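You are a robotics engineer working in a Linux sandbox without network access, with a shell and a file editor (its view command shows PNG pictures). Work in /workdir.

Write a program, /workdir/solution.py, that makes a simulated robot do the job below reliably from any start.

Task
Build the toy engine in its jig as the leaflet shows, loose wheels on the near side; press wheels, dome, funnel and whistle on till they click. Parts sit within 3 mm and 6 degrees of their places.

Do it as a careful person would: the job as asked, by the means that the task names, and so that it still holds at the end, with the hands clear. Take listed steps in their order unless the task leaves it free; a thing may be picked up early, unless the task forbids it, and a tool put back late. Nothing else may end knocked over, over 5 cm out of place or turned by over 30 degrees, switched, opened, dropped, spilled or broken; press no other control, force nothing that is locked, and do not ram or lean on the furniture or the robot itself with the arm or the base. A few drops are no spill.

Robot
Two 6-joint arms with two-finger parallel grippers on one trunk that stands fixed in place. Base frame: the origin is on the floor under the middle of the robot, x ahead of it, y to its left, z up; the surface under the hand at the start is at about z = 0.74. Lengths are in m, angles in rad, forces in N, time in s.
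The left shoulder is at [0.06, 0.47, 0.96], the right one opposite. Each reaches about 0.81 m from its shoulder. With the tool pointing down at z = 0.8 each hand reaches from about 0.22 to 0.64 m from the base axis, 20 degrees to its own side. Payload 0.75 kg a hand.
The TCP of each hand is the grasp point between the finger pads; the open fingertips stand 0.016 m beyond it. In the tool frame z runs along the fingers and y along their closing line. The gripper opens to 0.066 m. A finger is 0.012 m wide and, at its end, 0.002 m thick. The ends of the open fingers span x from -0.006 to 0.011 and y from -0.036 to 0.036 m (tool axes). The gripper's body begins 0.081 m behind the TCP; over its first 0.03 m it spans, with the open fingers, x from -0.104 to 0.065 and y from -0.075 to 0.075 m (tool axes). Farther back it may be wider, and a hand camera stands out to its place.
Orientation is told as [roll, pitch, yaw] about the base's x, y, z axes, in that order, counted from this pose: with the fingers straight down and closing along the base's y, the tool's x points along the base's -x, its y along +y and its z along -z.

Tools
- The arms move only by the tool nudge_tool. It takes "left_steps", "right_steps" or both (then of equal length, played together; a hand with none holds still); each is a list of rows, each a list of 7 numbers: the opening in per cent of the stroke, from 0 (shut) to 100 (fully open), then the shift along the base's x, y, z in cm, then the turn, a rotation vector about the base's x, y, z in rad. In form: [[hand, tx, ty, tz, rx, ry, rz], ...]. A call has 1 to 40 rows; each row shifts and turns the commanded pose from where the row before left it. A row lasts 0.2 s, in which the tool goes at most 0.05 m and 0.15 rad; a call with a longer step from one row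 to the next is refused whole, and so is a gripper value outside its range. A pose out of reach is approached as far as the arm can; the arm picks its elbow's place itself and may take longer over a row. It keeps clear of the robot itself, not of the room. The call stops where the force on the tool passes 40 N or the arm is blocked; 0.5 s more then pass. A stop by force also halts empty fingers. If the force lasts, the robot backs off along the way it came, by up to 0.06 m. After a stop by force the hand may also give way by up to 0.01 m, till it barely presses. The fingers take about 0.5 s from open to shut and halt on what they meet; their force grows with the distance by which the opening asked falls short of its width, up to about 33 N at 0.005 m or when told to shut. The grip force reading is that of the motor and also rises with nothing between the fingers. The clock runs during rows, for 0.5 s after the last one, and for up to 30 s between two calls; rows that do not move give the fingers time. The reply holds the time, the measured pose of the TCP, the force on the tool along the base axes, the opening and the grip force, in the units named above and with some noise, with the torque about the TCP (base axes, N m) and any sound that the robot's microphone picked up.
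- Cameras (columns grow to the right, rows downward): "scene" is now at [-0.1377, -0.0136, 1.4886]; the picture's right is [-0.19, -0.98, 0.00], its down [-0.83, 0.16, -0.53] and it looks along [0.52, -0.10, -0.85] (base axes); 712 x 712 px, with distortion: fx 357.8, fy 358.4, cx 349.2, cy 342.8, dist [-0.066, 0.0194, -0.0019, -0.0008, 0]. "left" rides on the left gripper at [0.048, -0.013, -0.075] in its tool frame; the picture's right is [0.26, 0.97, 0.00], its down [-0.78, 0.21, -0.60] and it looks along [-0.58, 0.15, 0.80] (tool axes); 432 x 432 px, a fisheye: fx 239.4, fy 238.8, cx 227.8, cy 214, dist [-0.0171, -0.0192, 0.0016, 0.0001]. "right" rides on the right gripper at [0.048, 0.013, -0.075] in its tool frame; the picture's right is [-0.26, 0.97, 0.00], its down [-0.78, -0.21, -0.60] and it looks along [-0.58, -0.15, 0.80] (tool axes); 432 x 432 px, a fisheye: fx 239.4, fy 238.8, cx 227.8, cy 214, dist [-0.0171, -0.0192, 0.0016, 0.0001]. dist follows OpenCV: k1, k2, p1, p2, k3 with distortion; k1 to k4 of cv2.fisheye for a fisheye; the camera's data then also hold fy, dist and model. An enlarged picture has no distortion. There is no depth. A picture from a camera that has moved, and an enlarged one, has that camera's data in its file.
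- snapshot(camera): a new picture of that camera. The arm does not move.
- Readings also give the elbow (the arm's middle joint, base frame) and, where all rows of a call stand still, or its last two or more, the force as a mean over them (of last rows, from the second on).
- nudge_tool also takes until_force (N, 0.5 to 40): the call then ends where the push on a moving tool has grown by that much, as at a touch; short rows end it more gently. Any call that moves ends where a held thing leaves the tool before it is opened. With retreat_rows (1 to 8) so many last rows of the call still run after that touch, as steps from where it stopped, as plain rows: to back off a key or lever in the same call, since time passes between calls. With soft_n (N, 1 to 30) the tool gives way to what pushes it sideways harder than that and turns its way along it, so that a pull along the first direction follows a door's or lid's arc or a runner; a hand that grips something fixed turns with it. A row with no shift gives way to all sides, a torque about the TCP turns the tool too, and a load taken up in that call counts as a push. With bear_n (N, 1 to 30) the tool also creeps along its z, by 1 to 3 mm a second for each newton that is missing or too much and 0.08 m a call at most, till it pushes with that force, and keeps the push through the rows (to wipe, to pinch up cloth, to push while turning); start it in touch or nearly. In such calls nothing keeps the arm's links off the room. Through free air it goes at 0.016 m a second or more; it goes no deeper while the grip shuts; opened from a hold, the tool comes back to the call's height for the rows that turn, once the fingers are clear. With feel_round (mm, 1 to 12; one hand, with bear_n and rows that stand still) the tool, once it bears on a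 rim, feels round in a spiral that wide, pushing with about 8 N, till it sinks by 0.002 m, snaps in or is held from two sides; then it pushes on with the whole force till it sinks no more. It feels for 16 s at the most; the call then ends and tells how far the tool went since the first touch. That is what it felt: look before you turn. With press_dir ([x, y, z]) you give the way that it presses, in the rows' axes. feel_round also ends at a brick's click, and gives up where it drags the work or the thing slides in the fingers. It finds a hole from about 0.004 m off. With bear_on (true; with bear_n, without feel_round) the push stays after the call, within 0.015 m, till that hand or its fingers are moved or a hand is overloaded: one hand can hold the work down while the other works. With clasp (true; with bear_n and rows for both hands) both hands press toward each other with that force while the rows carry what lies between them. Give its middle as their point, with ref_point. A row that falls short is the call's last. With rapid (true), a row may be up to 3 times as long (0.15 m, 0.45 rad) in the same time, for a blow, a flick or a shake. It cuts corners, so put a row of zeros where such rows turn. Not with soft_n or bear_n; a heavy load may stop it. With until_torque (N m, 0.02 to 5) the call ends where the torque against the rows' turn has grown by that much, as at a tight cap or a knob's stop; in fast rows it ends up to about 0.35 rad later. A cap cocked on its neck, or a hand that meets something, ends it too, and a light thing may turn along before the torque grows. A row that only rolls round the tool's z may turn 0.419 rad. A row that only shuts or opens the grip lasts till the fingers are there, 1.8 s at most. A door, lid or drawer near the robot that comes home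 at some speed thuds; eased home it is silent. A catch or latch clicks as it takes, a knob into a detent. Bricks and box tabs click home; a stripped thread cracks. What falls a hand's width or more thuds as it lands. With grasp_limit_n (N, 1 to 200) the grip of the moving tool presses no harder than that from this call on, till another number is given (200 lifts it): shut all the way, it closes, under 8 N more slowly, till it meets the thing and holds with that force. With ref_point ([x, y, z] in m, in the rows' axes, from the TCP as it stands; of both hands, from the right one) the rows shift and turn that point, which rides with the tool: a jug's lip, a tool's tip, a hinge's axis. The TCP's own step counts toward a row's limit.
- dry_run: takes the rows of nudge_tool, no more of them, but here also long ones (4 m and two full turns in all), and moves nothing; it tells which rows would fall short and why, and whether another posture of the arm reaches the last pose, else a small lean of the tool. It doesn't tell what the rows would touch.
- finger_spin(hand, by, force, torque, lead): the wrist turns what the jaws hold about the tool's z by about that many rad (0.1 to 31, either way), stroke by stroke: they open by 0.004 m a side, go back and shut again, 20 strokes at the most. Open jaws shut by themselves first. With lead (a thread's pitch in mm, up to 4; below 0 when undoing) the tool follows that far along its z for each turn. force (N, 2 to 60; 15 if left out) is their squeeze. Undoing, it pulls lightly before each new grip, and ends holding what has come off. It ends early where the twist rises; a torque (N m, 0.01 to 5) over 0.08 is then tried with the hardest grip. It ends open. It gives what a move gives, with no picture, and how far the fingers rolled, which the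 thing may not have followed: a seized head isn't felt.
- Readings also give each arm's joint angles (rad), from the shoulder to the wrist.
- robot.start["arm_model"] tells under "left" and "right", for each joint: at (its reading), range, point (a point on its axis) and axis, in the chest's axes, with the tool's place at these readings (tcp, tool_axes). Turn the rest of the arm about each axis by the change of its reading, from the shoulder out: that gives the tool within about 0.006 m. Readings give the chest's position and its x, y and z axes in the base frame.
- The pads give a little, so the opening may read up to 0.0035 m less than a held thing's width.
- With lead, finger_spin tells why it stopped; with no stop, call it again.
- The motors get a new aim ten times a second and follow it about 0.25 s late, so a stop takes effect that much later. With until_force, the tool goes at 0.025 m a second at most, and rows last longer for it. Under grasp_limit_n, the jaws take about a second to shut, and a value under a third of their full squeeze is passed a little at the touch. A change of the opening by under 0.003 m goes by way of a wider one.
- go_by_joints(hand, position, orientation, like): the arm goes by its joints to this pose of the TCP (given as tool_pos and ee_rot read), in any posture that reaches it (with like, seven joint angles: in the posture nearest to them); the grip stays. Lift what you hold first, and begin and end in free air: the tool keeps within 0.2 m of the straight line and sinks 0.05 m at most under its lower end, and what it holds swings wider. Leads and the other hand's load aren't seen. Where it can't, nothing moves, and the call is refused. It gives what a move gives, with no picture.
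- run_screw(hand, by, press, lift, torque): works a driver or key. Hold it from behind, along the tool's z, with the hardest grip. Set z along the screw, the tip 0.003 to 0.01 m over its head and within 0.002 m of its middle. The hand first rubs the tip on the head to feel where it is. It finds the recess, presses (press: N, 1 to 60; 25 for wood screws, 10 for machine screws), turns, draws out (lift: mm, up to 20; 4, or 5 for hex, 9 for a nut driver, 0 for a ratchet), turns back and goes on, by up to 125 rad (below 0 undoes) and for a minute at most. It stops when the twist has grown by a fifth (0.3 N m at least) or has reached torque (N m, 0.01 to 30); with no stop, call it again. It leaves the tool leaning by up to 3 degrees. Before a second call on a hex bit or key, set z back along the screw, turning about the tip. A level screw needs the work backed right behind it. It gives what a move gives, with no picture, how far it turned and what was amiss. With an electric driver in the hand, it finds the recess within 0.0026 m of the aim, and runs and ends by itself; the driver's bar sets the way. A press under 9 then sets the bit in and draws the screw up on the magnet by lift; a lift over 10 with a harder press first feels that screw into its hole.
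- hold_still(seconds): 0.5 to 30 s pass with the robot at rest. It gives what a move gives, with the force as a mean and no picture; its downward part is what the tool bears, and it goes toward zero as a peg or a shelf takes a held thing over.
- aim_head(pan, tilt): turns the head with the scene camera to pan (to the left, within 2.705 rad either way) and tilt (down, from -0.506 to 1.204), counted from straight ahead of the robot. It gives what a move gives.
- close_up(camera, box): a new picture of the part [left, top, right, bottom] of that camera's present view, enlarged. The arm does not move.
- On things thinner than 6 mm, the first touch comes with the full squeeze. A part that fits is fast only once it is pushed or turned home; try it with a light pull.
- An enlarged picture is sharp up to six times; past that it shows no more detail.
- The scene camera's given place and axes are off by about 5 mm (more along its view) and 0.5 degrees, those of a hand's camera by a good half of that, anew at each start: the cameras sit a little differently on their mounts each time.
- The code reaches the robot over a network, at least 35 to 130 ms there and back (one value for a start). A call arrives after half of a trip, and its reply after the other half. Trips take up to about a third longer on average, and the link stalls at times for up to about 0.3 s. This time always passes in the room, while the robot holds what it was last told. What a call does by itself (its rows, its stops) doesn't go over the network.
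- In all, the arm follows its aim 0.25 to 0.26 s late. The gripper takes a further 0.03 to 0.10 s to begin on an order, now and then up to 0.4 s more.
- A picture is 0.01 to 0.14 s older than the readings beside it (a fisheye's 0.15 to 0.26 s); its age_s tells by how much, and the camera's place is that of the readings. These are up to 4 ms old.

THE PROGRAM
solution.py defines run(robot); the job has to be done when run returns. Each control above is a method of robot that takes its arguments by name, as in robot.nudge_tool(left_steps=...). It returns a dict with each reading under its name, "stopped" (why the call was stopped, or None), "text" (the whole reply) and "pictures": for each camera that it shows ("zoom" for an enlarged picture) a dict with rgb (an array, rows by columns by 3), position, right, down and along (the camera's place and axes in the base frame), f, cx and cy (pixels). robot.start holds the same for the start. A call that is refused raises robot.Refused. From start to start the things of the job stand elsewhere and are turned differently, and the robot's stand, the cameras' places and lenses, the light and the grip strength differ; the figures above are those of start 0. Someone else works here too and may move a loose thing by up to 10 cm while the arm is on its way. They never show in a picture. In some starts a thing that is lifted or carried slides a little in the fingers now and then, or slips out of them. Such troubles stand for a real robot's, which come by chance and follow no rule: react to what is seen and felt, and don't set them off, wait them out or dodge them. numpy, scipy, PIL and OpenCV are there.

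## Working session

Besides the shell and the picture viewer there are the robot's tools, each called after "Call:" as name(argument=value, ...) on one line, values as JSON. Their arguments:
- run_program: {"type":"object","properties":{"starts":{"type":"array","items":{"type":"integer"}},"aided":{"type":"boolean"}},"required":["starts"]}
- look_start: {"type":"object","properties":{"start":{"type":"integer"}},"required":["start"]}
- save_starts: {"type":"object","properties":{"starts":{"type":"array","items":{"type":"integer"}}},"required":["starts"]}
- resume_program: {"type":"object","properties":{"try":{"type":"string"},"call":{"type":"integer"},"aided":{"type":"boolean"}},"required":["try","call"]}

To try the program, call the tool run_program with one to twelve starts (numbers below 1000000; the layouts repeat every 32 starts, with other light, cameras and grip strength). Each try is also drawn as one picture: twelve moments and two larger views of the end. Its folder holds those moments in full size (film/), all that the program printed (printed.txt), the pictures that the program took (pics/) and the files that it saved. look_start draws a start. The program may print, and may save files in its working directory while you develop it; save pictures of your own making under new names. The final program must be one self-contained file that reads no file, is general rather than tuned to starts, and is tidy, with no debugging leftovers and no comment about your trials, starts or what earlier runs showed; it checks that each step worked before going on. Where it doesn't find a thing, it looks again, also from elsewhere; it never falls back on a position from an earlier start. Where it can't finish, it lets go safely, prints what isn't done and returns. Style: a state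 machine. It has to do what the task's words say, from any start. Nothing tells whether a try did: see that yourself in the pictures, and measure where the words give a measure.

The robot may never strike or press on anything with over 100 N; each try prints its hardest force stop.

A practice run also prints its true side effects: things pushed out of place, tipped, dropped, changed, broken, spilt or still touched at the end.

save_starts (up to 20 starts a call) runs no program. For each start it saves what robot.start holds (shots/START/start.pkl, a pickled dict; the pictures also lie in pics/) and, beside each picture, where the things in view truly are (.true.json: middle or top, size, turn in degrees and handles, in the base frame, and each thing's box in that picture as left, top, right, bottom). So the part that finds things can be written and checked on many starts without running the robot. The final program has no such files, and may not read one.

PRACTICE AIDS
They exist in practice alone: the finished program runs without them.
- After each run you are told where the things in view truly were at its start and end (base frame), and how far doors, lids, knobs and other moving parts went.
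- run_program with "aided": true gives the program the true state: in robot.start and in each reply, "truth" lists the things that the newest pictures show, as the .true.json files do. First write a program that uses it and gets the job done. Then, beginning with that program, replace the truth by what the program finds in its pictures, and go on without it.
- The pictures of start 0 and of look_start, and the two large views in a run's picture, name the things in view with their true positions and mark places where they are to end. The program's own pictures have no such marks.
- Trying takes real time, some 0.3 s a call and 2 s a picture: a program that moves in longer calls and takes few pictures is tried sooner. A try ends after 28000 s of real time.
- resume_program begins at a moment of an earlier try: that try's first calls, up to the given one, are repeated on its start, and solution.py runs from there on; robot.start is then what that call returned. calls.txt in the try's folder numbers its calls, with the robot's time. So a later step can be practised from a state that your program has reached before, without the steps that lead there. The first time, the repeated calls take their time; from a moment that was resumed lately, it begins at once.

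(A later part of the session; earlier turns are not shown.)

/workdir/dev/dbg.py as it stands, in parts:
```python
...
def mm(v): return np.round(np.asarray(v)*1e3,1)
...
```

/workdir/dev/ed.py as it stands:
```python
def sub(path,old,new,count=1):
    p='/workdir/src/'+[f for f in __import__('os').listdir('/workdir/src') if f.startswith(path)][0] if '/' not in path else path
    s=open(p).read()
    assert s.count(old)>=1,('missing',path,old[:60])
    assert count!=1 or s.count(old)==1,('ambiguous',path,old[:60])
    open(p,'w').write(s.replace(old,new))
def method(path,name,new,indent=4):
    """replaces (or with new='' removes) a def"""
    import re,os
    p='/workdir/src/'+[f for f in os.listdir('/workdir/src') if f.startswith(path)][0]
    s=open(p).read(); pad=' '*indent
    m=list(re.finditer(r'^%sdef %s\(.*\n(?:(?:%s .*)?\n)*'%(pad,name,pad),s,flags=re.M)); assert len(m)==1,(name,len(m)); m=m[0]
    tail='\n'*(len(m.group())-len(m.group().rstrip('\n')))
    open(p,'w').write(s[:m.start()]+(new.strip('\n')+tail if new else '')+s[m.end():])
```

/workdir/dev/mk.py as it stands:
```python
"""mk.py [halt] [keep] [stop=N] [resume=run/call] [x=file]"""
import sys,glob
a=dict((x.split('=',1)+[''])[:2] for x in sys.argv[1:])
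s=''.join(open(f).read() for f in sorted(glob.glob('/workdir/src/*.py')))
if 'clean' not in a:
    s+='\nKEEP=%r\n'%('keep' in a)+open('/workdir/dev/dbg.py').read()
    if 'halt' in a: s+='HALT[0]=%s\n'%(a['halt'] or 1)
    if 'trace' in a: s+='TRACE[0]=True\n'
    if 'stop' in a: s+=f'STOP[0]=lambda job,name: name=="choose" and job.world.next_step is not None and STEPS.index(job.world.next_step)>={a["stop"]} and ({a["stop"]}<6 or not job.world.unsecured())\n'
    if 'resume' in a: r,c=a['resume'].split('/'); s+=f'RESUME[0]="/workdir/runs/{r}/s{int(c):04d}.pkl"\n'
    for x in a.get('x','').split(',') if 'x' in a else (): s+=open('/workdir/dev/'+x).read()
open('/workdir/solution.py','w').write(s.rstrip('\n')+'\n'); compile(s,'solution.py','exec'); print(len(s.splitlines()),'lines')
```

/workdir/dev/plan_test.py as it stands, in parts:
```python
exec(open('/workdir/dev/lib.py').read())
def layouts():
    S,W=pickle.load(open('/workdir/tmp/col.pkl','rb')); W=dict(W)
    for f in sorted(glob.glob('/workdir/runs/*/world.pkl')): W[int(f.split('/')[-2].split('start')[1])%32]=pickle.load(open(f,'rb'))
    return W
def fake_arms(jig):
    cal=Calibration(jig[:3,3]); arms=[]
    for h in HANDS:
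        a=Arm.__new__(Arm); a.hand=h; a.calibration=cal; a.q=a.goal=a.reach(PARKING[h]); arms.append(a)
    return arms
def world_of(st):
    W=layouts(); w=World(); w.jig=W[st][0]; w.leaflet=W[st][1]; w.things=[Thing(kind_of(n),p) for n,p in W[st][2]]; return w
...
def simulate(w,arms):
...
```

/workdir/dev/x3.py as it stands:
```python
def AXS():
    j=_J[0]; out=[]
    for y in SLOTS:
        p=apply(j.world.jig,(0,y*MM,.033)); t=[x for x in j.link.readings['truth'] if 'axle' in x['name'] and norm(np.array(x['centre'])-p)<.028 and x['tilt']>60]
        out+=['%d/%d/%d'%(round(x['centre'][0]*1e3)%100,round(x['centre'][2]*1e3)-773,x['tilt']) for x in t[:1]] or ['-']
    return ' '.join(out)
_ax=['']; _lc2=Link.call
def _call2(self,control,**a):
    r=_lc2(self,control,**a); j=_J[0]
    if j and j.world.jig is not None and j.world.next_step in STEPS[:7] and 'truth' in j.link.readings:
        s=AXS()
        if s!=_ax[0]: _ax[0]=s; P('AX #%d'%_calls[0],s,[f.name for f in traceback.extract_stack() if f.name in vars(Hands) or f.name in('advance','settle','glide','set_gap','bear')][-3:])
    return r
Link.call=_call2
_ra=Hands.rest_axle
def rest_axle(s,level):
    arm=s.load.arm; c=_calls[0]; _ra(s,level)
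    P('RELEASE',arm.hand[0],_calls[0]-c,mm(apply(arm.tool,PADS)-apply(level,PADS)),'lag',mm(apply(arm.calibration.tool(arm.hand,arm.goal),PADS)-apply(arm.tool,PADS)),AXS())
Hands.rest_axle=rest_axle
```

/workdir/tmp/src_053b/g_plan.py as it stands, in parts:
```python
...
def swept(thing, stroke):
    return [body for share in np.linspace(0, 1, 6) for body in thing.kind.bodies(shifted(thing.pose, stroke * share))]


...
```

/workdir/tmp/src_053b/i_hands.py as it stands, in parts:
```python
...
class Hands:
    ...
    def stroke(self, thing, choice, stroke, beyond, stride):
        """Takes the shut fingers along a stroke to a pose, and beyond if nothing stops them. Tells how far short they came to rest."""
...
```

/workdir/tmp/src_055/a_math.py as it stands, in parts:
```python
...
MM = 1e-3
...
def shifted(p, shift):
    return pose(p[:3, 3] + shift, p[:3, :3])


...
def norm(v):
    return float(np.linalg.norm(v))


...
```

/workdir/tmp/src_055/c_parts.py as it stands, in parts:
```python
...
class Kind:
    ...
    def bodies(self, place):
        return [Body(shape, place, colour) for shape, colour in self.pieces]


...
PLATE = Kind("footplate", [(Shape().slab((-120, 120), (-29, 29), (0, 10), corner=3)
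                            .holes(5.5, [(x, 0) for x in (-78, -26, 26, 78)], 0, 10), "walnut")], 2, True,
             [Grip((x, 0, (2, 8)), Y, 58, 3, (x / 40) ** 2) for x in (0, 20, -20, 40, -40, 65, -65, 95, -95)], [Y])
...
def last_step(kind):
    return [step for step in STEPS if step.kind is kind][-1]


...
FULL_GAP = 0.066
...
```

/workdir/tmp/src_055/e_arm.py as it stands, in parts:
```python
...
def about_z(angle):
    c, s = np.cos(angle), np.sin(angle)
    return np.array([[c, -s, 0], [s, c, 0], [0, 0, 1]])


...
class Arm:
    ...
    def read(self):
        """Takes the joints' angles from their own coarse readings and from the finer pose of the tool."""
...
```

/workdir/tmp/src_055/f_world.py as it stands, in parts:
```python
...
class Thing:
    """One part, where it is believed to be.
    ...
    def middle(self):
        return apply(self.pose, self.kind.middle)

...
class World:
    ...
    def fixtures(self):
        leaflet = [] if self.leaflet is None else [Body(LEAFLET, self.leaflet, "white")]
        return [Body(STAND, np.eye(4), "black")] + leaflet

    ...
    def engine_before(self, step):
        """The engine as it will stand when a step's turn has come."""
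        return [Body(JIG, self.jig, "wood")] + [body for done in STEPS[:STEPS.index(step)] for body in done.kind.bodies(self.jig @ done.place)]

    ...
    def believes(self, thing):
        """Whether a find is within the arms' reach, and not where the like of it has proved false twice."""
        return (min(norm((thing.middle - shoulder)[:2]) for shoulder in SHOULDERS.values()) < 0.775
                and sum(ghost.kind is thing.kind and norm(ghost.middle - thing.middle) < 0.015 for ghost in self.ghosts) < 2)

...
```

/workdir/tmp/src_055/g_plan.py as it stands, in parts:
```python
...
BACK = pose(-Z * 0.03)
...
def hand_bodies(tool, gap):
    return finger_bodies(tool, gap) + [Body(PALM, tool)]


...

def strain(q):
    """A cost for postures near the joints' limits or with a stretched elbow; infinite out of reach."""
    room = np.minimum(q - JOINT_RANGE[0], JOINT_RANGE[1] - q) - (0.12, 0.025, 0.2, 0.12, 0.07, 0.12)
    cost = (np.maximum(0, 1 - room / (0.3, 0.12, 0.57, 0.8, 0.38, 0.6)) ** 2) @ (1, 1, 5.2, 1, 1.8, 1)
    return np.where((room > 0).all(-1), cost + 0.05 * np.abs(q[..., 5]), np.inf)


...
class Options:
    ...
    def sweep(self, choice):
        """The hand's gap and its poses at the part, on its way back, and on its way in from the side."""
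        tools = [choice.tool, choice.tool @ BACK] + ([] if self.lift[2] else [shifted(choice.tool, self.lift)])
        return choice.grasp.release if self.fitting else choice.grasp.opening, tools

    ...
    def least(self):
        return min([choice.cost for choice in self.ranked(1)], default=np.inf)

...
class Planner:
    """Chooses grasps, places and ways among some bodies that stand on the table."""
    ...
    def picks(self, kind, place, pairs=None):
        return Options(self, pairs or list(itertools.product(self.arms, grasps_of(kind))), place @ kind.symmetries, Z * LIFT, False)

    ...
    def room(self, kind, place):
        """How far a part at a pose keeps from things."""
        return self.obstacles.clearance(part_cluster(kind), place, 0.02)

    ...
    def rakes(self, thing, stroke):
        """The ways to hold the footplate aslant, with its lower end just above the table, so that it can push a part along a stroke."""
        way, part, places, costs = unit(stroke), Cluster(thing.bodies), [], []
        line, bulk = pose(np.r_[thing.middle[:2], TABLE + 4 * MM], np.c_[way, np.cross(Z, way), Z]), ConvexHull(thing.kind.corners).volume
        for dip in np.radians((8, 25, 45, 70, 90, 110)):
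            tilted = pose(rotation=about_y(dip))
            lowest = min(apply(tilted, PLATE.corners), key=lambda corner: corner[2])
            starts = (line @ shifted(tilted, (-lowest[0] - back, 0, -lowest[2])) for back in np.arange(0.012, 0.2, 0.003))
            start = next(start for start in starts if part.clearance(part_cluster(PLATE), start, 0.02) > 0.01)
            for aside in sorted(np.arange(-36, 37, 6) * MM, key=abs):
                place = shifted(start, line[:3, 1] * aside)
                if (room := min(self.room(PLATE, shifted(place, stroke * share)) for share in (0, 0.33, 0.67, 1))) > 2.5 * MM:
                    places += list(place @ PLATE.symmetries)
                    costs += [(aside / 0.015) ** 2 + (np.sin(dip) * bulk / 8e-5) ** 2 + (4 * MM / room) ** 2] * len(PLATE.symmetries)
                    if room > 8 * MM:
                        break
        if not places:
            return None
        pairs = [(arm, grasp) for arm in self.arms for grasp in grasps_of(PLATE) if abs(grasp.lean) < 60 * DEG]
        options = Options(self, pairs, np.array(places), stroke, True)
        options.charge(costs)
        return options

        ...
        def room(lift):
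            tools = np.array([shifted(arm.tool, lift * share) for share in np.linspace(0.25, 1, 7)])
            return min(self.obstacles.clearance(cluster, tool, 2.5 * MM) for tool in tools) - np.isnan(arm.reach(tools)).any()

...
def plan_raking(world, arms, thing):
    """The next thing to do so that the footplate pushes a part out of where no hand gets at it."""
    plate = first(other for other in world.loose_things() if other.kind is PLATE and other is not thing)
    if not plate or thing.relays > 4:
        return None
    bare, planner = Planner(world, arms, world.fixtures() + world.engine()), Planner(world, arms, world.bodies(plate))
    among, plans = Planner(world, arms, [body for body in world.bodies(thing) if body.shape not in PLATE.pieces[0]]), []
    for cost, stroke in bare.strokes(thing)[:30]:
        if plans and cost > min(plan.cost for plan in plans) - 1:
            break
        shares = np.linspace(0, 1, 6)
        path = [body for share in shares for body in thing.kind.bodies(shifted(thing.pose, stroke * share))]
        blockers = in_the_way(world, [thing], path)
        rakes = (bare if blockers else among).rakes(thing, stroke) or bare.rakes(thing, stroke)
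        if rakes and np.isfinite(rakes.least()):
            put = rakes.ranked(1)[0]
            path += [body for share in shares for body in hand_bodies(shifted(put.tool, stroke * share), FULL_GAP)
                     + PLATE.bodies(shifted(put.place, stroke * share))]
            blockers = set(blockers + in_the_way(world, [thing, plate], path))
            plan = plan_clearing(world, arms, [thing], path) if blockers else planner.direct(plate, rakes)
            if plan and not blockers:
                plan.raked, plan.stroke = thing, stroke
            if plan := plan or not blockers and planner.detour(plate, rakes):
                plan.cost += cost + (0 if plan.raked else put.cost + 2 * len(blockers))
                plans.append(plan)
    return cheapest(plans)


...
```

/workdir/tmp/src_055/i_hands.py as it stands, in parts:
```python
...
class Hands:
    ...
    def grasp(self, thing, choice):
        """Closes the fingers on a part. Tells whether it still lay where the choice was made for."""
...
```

```bash
cd /workdir; cat > tmp/e.py <<'EOF'
import sys; sys.path.insert(0,'/workdir/dev')
from ed import *
sub('g',"""        tools = [choice.tool, choice.tool @ BACK] + ([] if self.lift[2] else [shifted(choice.tool, self.lift)])
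""","""        tools = [choice.tool @ BACK] + ([choice.tool] if self.lift[2] else swept(choice.tool, self.lift))
""")
sub('g',"""def strain(q):""",'''def swept(place, stroke):
    """Closely spaced poses along a straight stroke."""
    return [shifted(place, stroke * share) for share in np.linspace(0, 1, int(norm(stroke) / 0.013) + 2)]


def strain(q):''')
sub('g',"""                if (room := min(self.room(PLATE, shifted(place, stroke * share)) for share in (0, 0.33, 0.67, 1))) > 2.5 * MM:
""","""                if (room := min(self.room(PLATE, passed) for passed in swept(place, stroke))) > 2.5 * MM:
""")
sub('g',"""        shares = np.linspace(0, 1, 6)
        path = [body for share in shares for body in thing.kind.bodies(shifted(thing.pose, stroke * share))]
""","""        path = [body for passed in swept(thing.pose, stroke) for body in thing.kind.bodies(passed)]
""")
sub('g',"""            path += [body for share in shares for body in hand_bodies(shifted(put.tool, stroke * share), FULL_GAP)
                     + PLATE.bodies(shifted(put.place, stroke * share))]
""","""            path += [body for passed in swept(put.place, stroke) for body in hand_bodies(passed @ put.grasp.tool, FULL_GAP) + PLATE.bodies(passed)]
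""")
EOF
python3 tmp/e.py; (Q=1 python3 dev/plan_test.py 0 1 2 3 5 6 7 8 9 10 11 12 13 14 15 > tmp/p1.txt 2>&1 &); (Q=1 python3 dev/plan_test.py 16 17 18 19 20 21 22 23 24 25 26 27 > tmp/p2.txt 2>&1 &) ; cat dev/bore.py; python3 dev/bore.py 054 055 | cut -c1-170 | head -90
```

```text
import re,sys,glob
for d in sorted(glob.glob(f'/workdir/runs/{sys.argv[1]}_start*')):
    cur=None
    for l in open(d+'/o.txt'):
        if 'PLAN' in l:
            if cur and len(cur)>1: print(d.split('start')[-1],' '.join(cur))
            m=re.search(r'wheel at ([+-]\d+) mm\].* (left|right) lean (\S+).*FIT',l); cur=[m[1]+m[2][0]+' '+m[3]] if m else None
        elif cur is not None:
            if ' bore ' in l:
                m=re.search(r'v\d+ (\S+)/\d+ hole \S+ \w+ (\w+) tip in wheel \[(.*?)\]',l); v=[float(x) for x in m[3].split()]
                cur.append('%.1f@%.0f%s'%((v[0]**2+v[1]**2)**.5,v[2],'' if m[2]=='True' else '?'))
            elif 'TROUBLE' in l: cur.append('T:'+l.split('TROUBLE')[1].strip()[-28:]); print(d.split('start')[-1],' '.join(cur)); cur=None
            elif ' TRUE ' in l: cur.append(re.search(r'array\((.*?)\)',l)[1].replace(' ','').replace('.',''))
0 +0r 36>55 0.9@-10 0.4@-7 0.3@-3 0.4@2? 0.2@3? 0.2@7 0.2@8 [2,-4,0]
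0 +52r 30>61 1.3@-10 0.6@-6 1.9@-4 0.7@-1 1.0@2? 0.2@4? 0.4@7? 0.4@7 [1,-4,0]
0 -52r 36>65 0.4@-10 0.9@-7 1.1@-3 0.9@-3 0.6@-2 0.6@1? 0.8@4? 0.4@6 0.4@9 [1,-4,0] T:heel at +52 mm does not show
0 +52r 36>55 0.4@-10? 0.9@-6? 1.4@-3? 0.3@-1? T:heel at +52 mm does not show
0 +52r 54>55 1.0@-10 0.5@-7 0.4@-2 0.6@2? 0.5@4? 0.8@7? 0.2@9 [0,-5,0]
1 +0l 36>54 0.6@-10 0.5@-6 0.6@-3 0.6@2? 0.3@4? 0.1@7 0.1@9 [-1,-1,-1]
1 +52l 36>55 0.5@-10 0.4@-6 0.9@-4 0.6@-3 0.1@3? 0.6@5? 0.4@8 [-3,1,-1]
1 -52r 36>55 0.8@-10 1.1@-6 0.5@-3? 0.1@2? 0.6@5? 0.3@8 [-2,0,0] T:el at +0 mm does not go home
10 +0l 36>59 0.6@-9 0.2@-6 0.4@-2 0.6@3? 0.6@4? 0.2@7? 0.1@9 [-1,-6,0]
10 +52l 36>55 1.7@-10 1.7@-7 1.4@-2 1.0@-2 0.5@-2 0.7@2? 0.1@4? 0.5@6? 0.1@9 [-1,-6,0]
10 -52r 36>54 0.2@-10 1.3@-6 0.5@-3 1.3@3? 1.2@5? 0.3@8 [-1,-6,0]
11 +0l 36>55 0.9@-10 2.4@-6 1.0@-3 0.9@-3 1.0@-2 1.5@-2 1.3@-2 0.5@-2 0.3@2? 0.9@5? 0.3@8 [-7,-3,0]
11 +52l 36>54 0.9@-11 1.0@-7 0.6@-3 0.3@2? 0.5@4? 0.4@7 0.2@9 [-6,-2,-1]
11 -52l 36>55 0.5@-10 1.4@-6 0.8@-3 0.6@-2? 0.9@2? 0.9@5? 0.4@7? 0.1@8 [-6,-1,-1]
13 +0l 36>54 0.6@-9 1.2@-6 0.8@-2 0.4@-2 0.4@2? 0.3@4? 0.2@7 0.2@9 [-3,3,0]
13 +52r 36>55 1.1@-9 1.1@-5 1.3@-3 1.2@-2 1.7@-2 0.8@-2 0.6@2? 0.6@4? 0.4@7 0.3@9 [-3,3,-1]
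13 -52r 36>54 0.2@-10 0.5@-7 0.4@-2 0.4@2? 0.4@4? 0.1@7 [-3,2,0]
14 +0l 36>59 0.6@-10 0.3@-6 1.0@-3 0.4@-3 0.4@2? 0.4@4 0.6@6? 0.4@9 [-9,9,0]
14 +52l 36>54 1.2@-11 1.6@-7 1.2@-3 0.4@-3 0.3@2? 0.3@4? 0.2@7? [-9,8,0]
14 -52r 30>60 0.9@-11 0.7@-7 0.9@-4 0.6@-2 0.4@2? 0.4@4? 0.5@8 [-9,7,0]
15 +0l 36>54 0.5@-9 0.8@-6 1.0@-2 0.5@-2 0.3@2? 0.7@3? 0.5@6? 0.3@9 [-5,1,-1]
15 +52l 36>55 0.7@-10 0.4@-7 1.1@-3 1.0@-3 0.2@-2? 0.9@2? 0.8@4? 0.6@7? [-2,-0,-1]
15 -52l 36>54 0.5@-9 0.5@-6 0.3@-3 1.0@7 [-5,-0,-1] T:heel at -52 mm does not show
15 -52r 36>55 0.5@-10? 1.2@-6? 1.5@-2? 0.4@-2? T:heel at -52 mm does not show
15 -52r 54>55 1.0@-9 1.1@-6 1.3@-2 1.1@-2? 0.2@-2? 1.0@2? 0.1@4? 0.2@6? 0.1@9 [-3,-1,0]
2 +0l 36>55 0.0@-11 1.1@-7 0.7@-3 0.4@-3 0.4@3? 0.6@5? 0.4@7 [-1,-3,0]
2 +52l 36>54 0.7@-10 0.3@-6 0.2@-3 0.9@2? 0.8@4? 0.4@7? 0.1@9 [-2,-3,0]
2 -52l 36>55 0.6@-9 0.9@-6 0.6@-3 0.6@3? 0.3@4? 0.5@7? 0.4@10 [-2,-4,0]
4 +0r 36>55 0.6@-11 0.3@-7 0.3@-4 0.1@-2 0.6@3? 0.4@5? 0.3@9 [-6,2,0]
4 +52l 36>59 1.7@-10 1.1@-6 0.2@-3 0.8@3? 0.4@5? 0.3@7? [-8,1,-1]
4 -52r 36>54 0.4@-12 0.5@-8 0.5@-4 0.5@-3 0.8@3? 0.6@5? 0.4@9 [-7,2,-1]
7 +0l 36>55 0.3@-10 0.7@-6 0.8@-3 1.1@-3 1.0@-2 0.3@-2 0.6@3? 0.3@4? 0.2@7 0.2@10 [6,2,0]
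7 +52l 36>54 0.4@-10 0.5@-7 0.8@-4 1.1@-1 1.3@-1 1.5@-3 0.9@-2 1.2@2? 0.3@5? 0.4@6? 0.2@9 [6,1,0]
7 -52l 36>59 0.4@-10? 0.7@-7? 0.9@-2? 0.4@-2? T:heel at -52 mm does not show
7 -52l 36>59 0.9@-9 0.7@-7 0.7@-3 0.4@-3 0.9@2? 0.4@4? 0.2@7? 0.2@8 [5,0,0]
8 +0l 36>54 0.4@-10 1.0@-6 0.5@-4 1.7@-2 0.9@-2 1.2@-3 0.4@-2 1.2@2? 0.6@4? 0.6@7? 0.2@9 [-3,3,-1]
8 +52l 36>55 0.7@-10 0.6@-7 0.3@-2 0.3@2? 0.5@4? 0.5@6? 0.2@8 [-3,3,0]
8 -52r 36>54 0.9@-11 0.2@-8 0.2@-4 1.4@-2 0.5@-2 0.7@2? 0.6@5? 0.1@8? [-4,3,-2] T:hing holds the right hand up
8 -52r 36>54 T:he wheel is not where it was
8 -52r 36>54 T:he wheel is not where it was
9 +0r 36>55 2.1@-9 1.0@-6 0.7@-3 0.6@-3 0.7@2? 0.7@5? 0.7@7? 0.4@10 [1,10,-1]
9 +52l 36>55 0.9@-10 0.3@-6 0.6@-3 1.1@2? 0.1@4? 0.9@6? 0.1@9 [2,9,0]
9 -52r 36>54 1.4@-10 0.4@-6 0.3@-2 0.8@2? 0.6@4? 0.2@7 0.0@8 [1,8,0] T:heel at +52 mm does not show
9 +52r 36>59 1.1@-10? 0.6@-5? 0.4@-3? 0.4@-3? T:heel at +52 mm does not show
9 +52r 54>59 0.9@-9 1.2@-5 0.7@-2 1.2@1? 0.7@4? 0.4@6? 0.4@9 [2,10,0] T:heel at +52 mm does not show
9 +52r 36>59 1.5@-10? 0.6@-6? 0.8@-2? 0.4@-2? T:heel at +52 mm does not show
9 +52r 36>59 0.6@-9 0.9@-6 0.8@-3 0.7@-2 0.9@3? 0.5@5? 0.4@8 [2,9,0]
```

```bash
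cd /workdir; sleep 420; cat tmp/p1.txt tmp/p2.txt | grep -v "^{" | cut -c1-330
```

```text
0 [ 0.48 -0.2 ] 16s rel 3 ahead 1 clear 0 foo r34>34 1.4+0.8 AHEAD; whe r36>65 0.6+4.2
1 [ 0.53 -0.  ] 34s rel 5 ahead 1 clear 0 whe l43>43 2.9+1.1 AHEAD; foo r45>65 1.5+4.1 RAKE buffer beam [16. 78.] dip 70 22s
2 [0.43 0.05] 14s rel 2 ahead 0 clear 1 foo r12>12 1.6+0.7 CLEAR
3 [ 0.53 -0.04] 22s rel 4 ahead 0 clear 0 foo r45>65 1.2+4.9 RAKE buffer beam [  -0. -130.] dip 70 13s; cab r63>63 2.5+4.1
5 [0.42 0.06] 11s rel 1 ahead 0 clear 1 foo l12>12 1.2+0.6 CLEAR
6 [ 0.48 -0.  ] 14s rel 1 ahead 2 clear 0 boi r45>45 3.3+2.2 AHEAD; buf r40>40 4.9+1.6 AHEAD; whe l36>54 0.7+4.1; kee l45>45 1.3+4.1
7 [0.47 0.1 ] 12s rel 2 ahead 0 clear 1 whe l36>54 0.6+3.7; dom l12>12 0.1+0.1 CLEAR
8 [ 0.43 -0.05] 10s rel 1 ahead 0 clear 0 buffer beam none
9 [ 0.43 -0.11] 14s rel 5 ahead 0 clear 1 fun r0>0 0.0+0.0 CLEAR; whe r36>54 0.7+3.8
10 [ 0.48 -0.09] 17s rel 3 ahead 1 clear 0 foo r30>60 0.4+7.7 RAKE boiler [-54. -11.] dip 90 7s; buf l47>47 4.1+3.3 AHEAD; whe r36>54 0.7+3.6
11 [0.44 0.05] 10s rel 1 ahead 0 clear 0 
12 [ 0.49 -0.01] 50s rel 3 ahead 0 clear 0 foo l30>60 1.1+2.6 RAKE dome [ 40. -97.] dip 90 21s; foo r24>46 0.4+1.5 RAKE dome [30.  6.] dip 70 19s; whe l36>54 0.6+4.7
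13 [ 0.43 -0.05] 11s rel 3 ahead 0 clear 0 
14 [ 0.49 -0.11] 13s rel 3 ahead 0 clear 0 whe l24>67 0.3+4.4; whe r36>54 0.7+3.7
15 [ 0.48 -0.  ] 16s rel 2 ahead 1 clear 0 cab r47>47 1.5+1.3 AHEAD 7s; whe l36>54 0.6+3.9
16 [ 0.52 -0.09] 21s rel 6 ahead 0 clear 1 foo r54>29 1.8+4.2 RAKE boiler [15. 79.] dip 25 9s; dom r12>12 0.1+0.1 CLEAR; whe r36>54 0.7+3.6
17 [ 0.42 -0.14] 15s rel 5 ahead 0 clear 0 whe r36>54 0.7+4.2
18 [0.43 0.05] 10s rel 1 ahead 0 clear 0 
19 [ 0.47 -0.06] 21s rel 3 ahead 1 clear 0 kee r19>19 2.6+0.6 AHEAD 8s
20 [0.43 0.05] 11s rel 1 ahead 0 clear 0 
21 [ 0.43 -0.04] 10s rel 3 ahead 0 clear 0 kee l12>12 0.1+3.7; buf r24>24 3.9+0.4 REL; dome none
22 [ 0.43 -0.05] 10s rel 2 ahead 0 clear 0 kee r12>12 4.5+1.0
23 [ 0.44 -0.1 ] 11s rel 3 ahead 0 clear 1 buf r24>24 0.4+0.3 CLEAR; whe r36>54 0.7+3.8; buf r45>45 1.5+3.8; buffer beam none
24 [ 0.48 -0.1 ] 10s rel 4 ahead 1 clear 0 roo r30>30 1.5+0.4 AHEAD; whe r36>54 0.7+3.7; boi r30>30 3.9+2.0
25 [ 0.49 -0.  ] 161s rel 2 ahead 3 clear 1 boi r18>18 0.7+0.6 AHEAD 57s; foo r24>66 1.8+2.6 RAKE roof [ -20. -103.] dip 90 55s; roo r12>12 0.3+0.1 AHEAD; foo r0>0 0.0+0.0 AHEAD 32s; foo r45>37 1.6+1.6 RAKE buffer beam [-0. 55.] dip 8 8s; whi l12>12 0.1+0.1 CLEAR; whe l36>54 0.7+4.0
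26 [ 0.47 -0.04] 7s rel 2 ahead 0 clear 0 keeper none; dome none
27 [0.47 0.01] 31s rel 1 ahead 1 clear 1 foo r24>46 0.4+2.7 RAKE roof [45. 66.] dip 70 19s; kee l23>23 1.1+0.5 AHEAD; smo r0>0 0.0+0.0 CLEAR
```

```bash
cd /workdir; grep -h "not where it was\|search v" runs/05[45]_start*/o.txt | grep -v "\[\]" | sed 's/  */ /g' | cut -c1-110 | head -30; cat > dev/plan_mc.py <<'EOF'
src=open('/workdir/dev/plan_test.py').read().split("if __name__")[0]; exec(src)
seed=int(sys.argv[1]); rng=np.random.default_rng(seed); W=layouts(); t00=time.time()
while time.time()-t00<float(sys.argv[2]):
    st=int(rng.choice(list(W))); w=world_of(st); arms=fake_arms(w.jig); t=w.things[rng.integers(len(w.things))]
    for _ in range(50):
        a=rng.uniform(0,2*np.pi); d=rng.uniform(.05,.1); p=shifted(t.pose,np.array([np.cos(a),np.sin(a),0])*d); p[:3,:3]=about_z(rng.uniform(-.3,.3))@p[:3,:3]
        if Planner(w,arms,w.bodies(t)).room(t.kind,p)>.008 and p[0,3]>.22 and w.believes(Thing(t.kind,p)): break
    else: continue
    t.pose=p; at=mm(t.middle[:2]-w.jig[:2,3]).round()
    now=Planner(w,arms,w.fixtures()+w.engine_before(last_step(t.kind)))
    if now.picks(t.kind,t.pose).least()<4: print('easy',flush=True); continue
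    t0=time.time(); out=simulate(w,arms)
    print('HARD',st,w.jig[:2,3],t.kind.name,at,'%.0fs'%(time.time()-t0),'; '.join(o for o in out if 'NOPLAN' in o or 'RAKE' in o),flush=True)
    if any('NOPLAN' in o for o in out): pickle.dump((st,t.kind.name,p),open(f'/workdir/tmp/np_{seed}_{int(time.time())}.pkl','wb'))
EOF
(nohup python3 dev/plan_mc.py 1 2400 > tmp/mc1.txt 2>&1 &); (nohup python3 dev/plan_mc.py 2 2400 > tmp/mc2.txt 2>&1 &); python3 dev/mk.py halt=10 x=x2.py,x3.py; rm -rf tmp/src_056; cp -r src tmp/src_056
```

```text
 225 TROUBLE the axle is not where it was
 394 search v54 [('footplate', array([310., 16., 745.]))]
 883 search v134 [('keeper', array([492., 24., 749.]))]
 238 TROUBLE the axle is not where it was
 203 search v28 [('buffer beam', array([461., -15., 750.]))]
 430 search v61 [('axle', array([384., 363., 773.]))]
1124 search v187 [('wheel', array([389., -99., 746.]))]
1133 TROUBLE the wheel is not where it was
1231 search v205 [('wheel', array([ 390., -100., 746.]))]
1240 TROUBLE the wheel is not where it was
 183 TROUBLE the axle is not where it was
 203 search v32 [('axle', array([209., 210., 773.]))]
 394 search v39 [('keeper', array([ 544., -176., 749.]))]
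 168 TROUBLE the axle is not where it was
 171 search v24 [('dome', array([218., -88., 752.]))]
 991 search v143 [('keeper', array([538., 55., 749.]))]
 174 search v24 [('buffer beam', array([214., -95., 750.]))]
 355 search v44 [('buffer beam', array([580., -35., 750.]))]
 452 search v52 [('buffer beam', array([611., -37., 750.]))]
 976 search v149 [('axle', array([543., 57., 773.]))]
 219 search v30 [('dome', array([525., -15., 752.])), ('keeper', array([522., -71., 749.]))]
2785 lines
```

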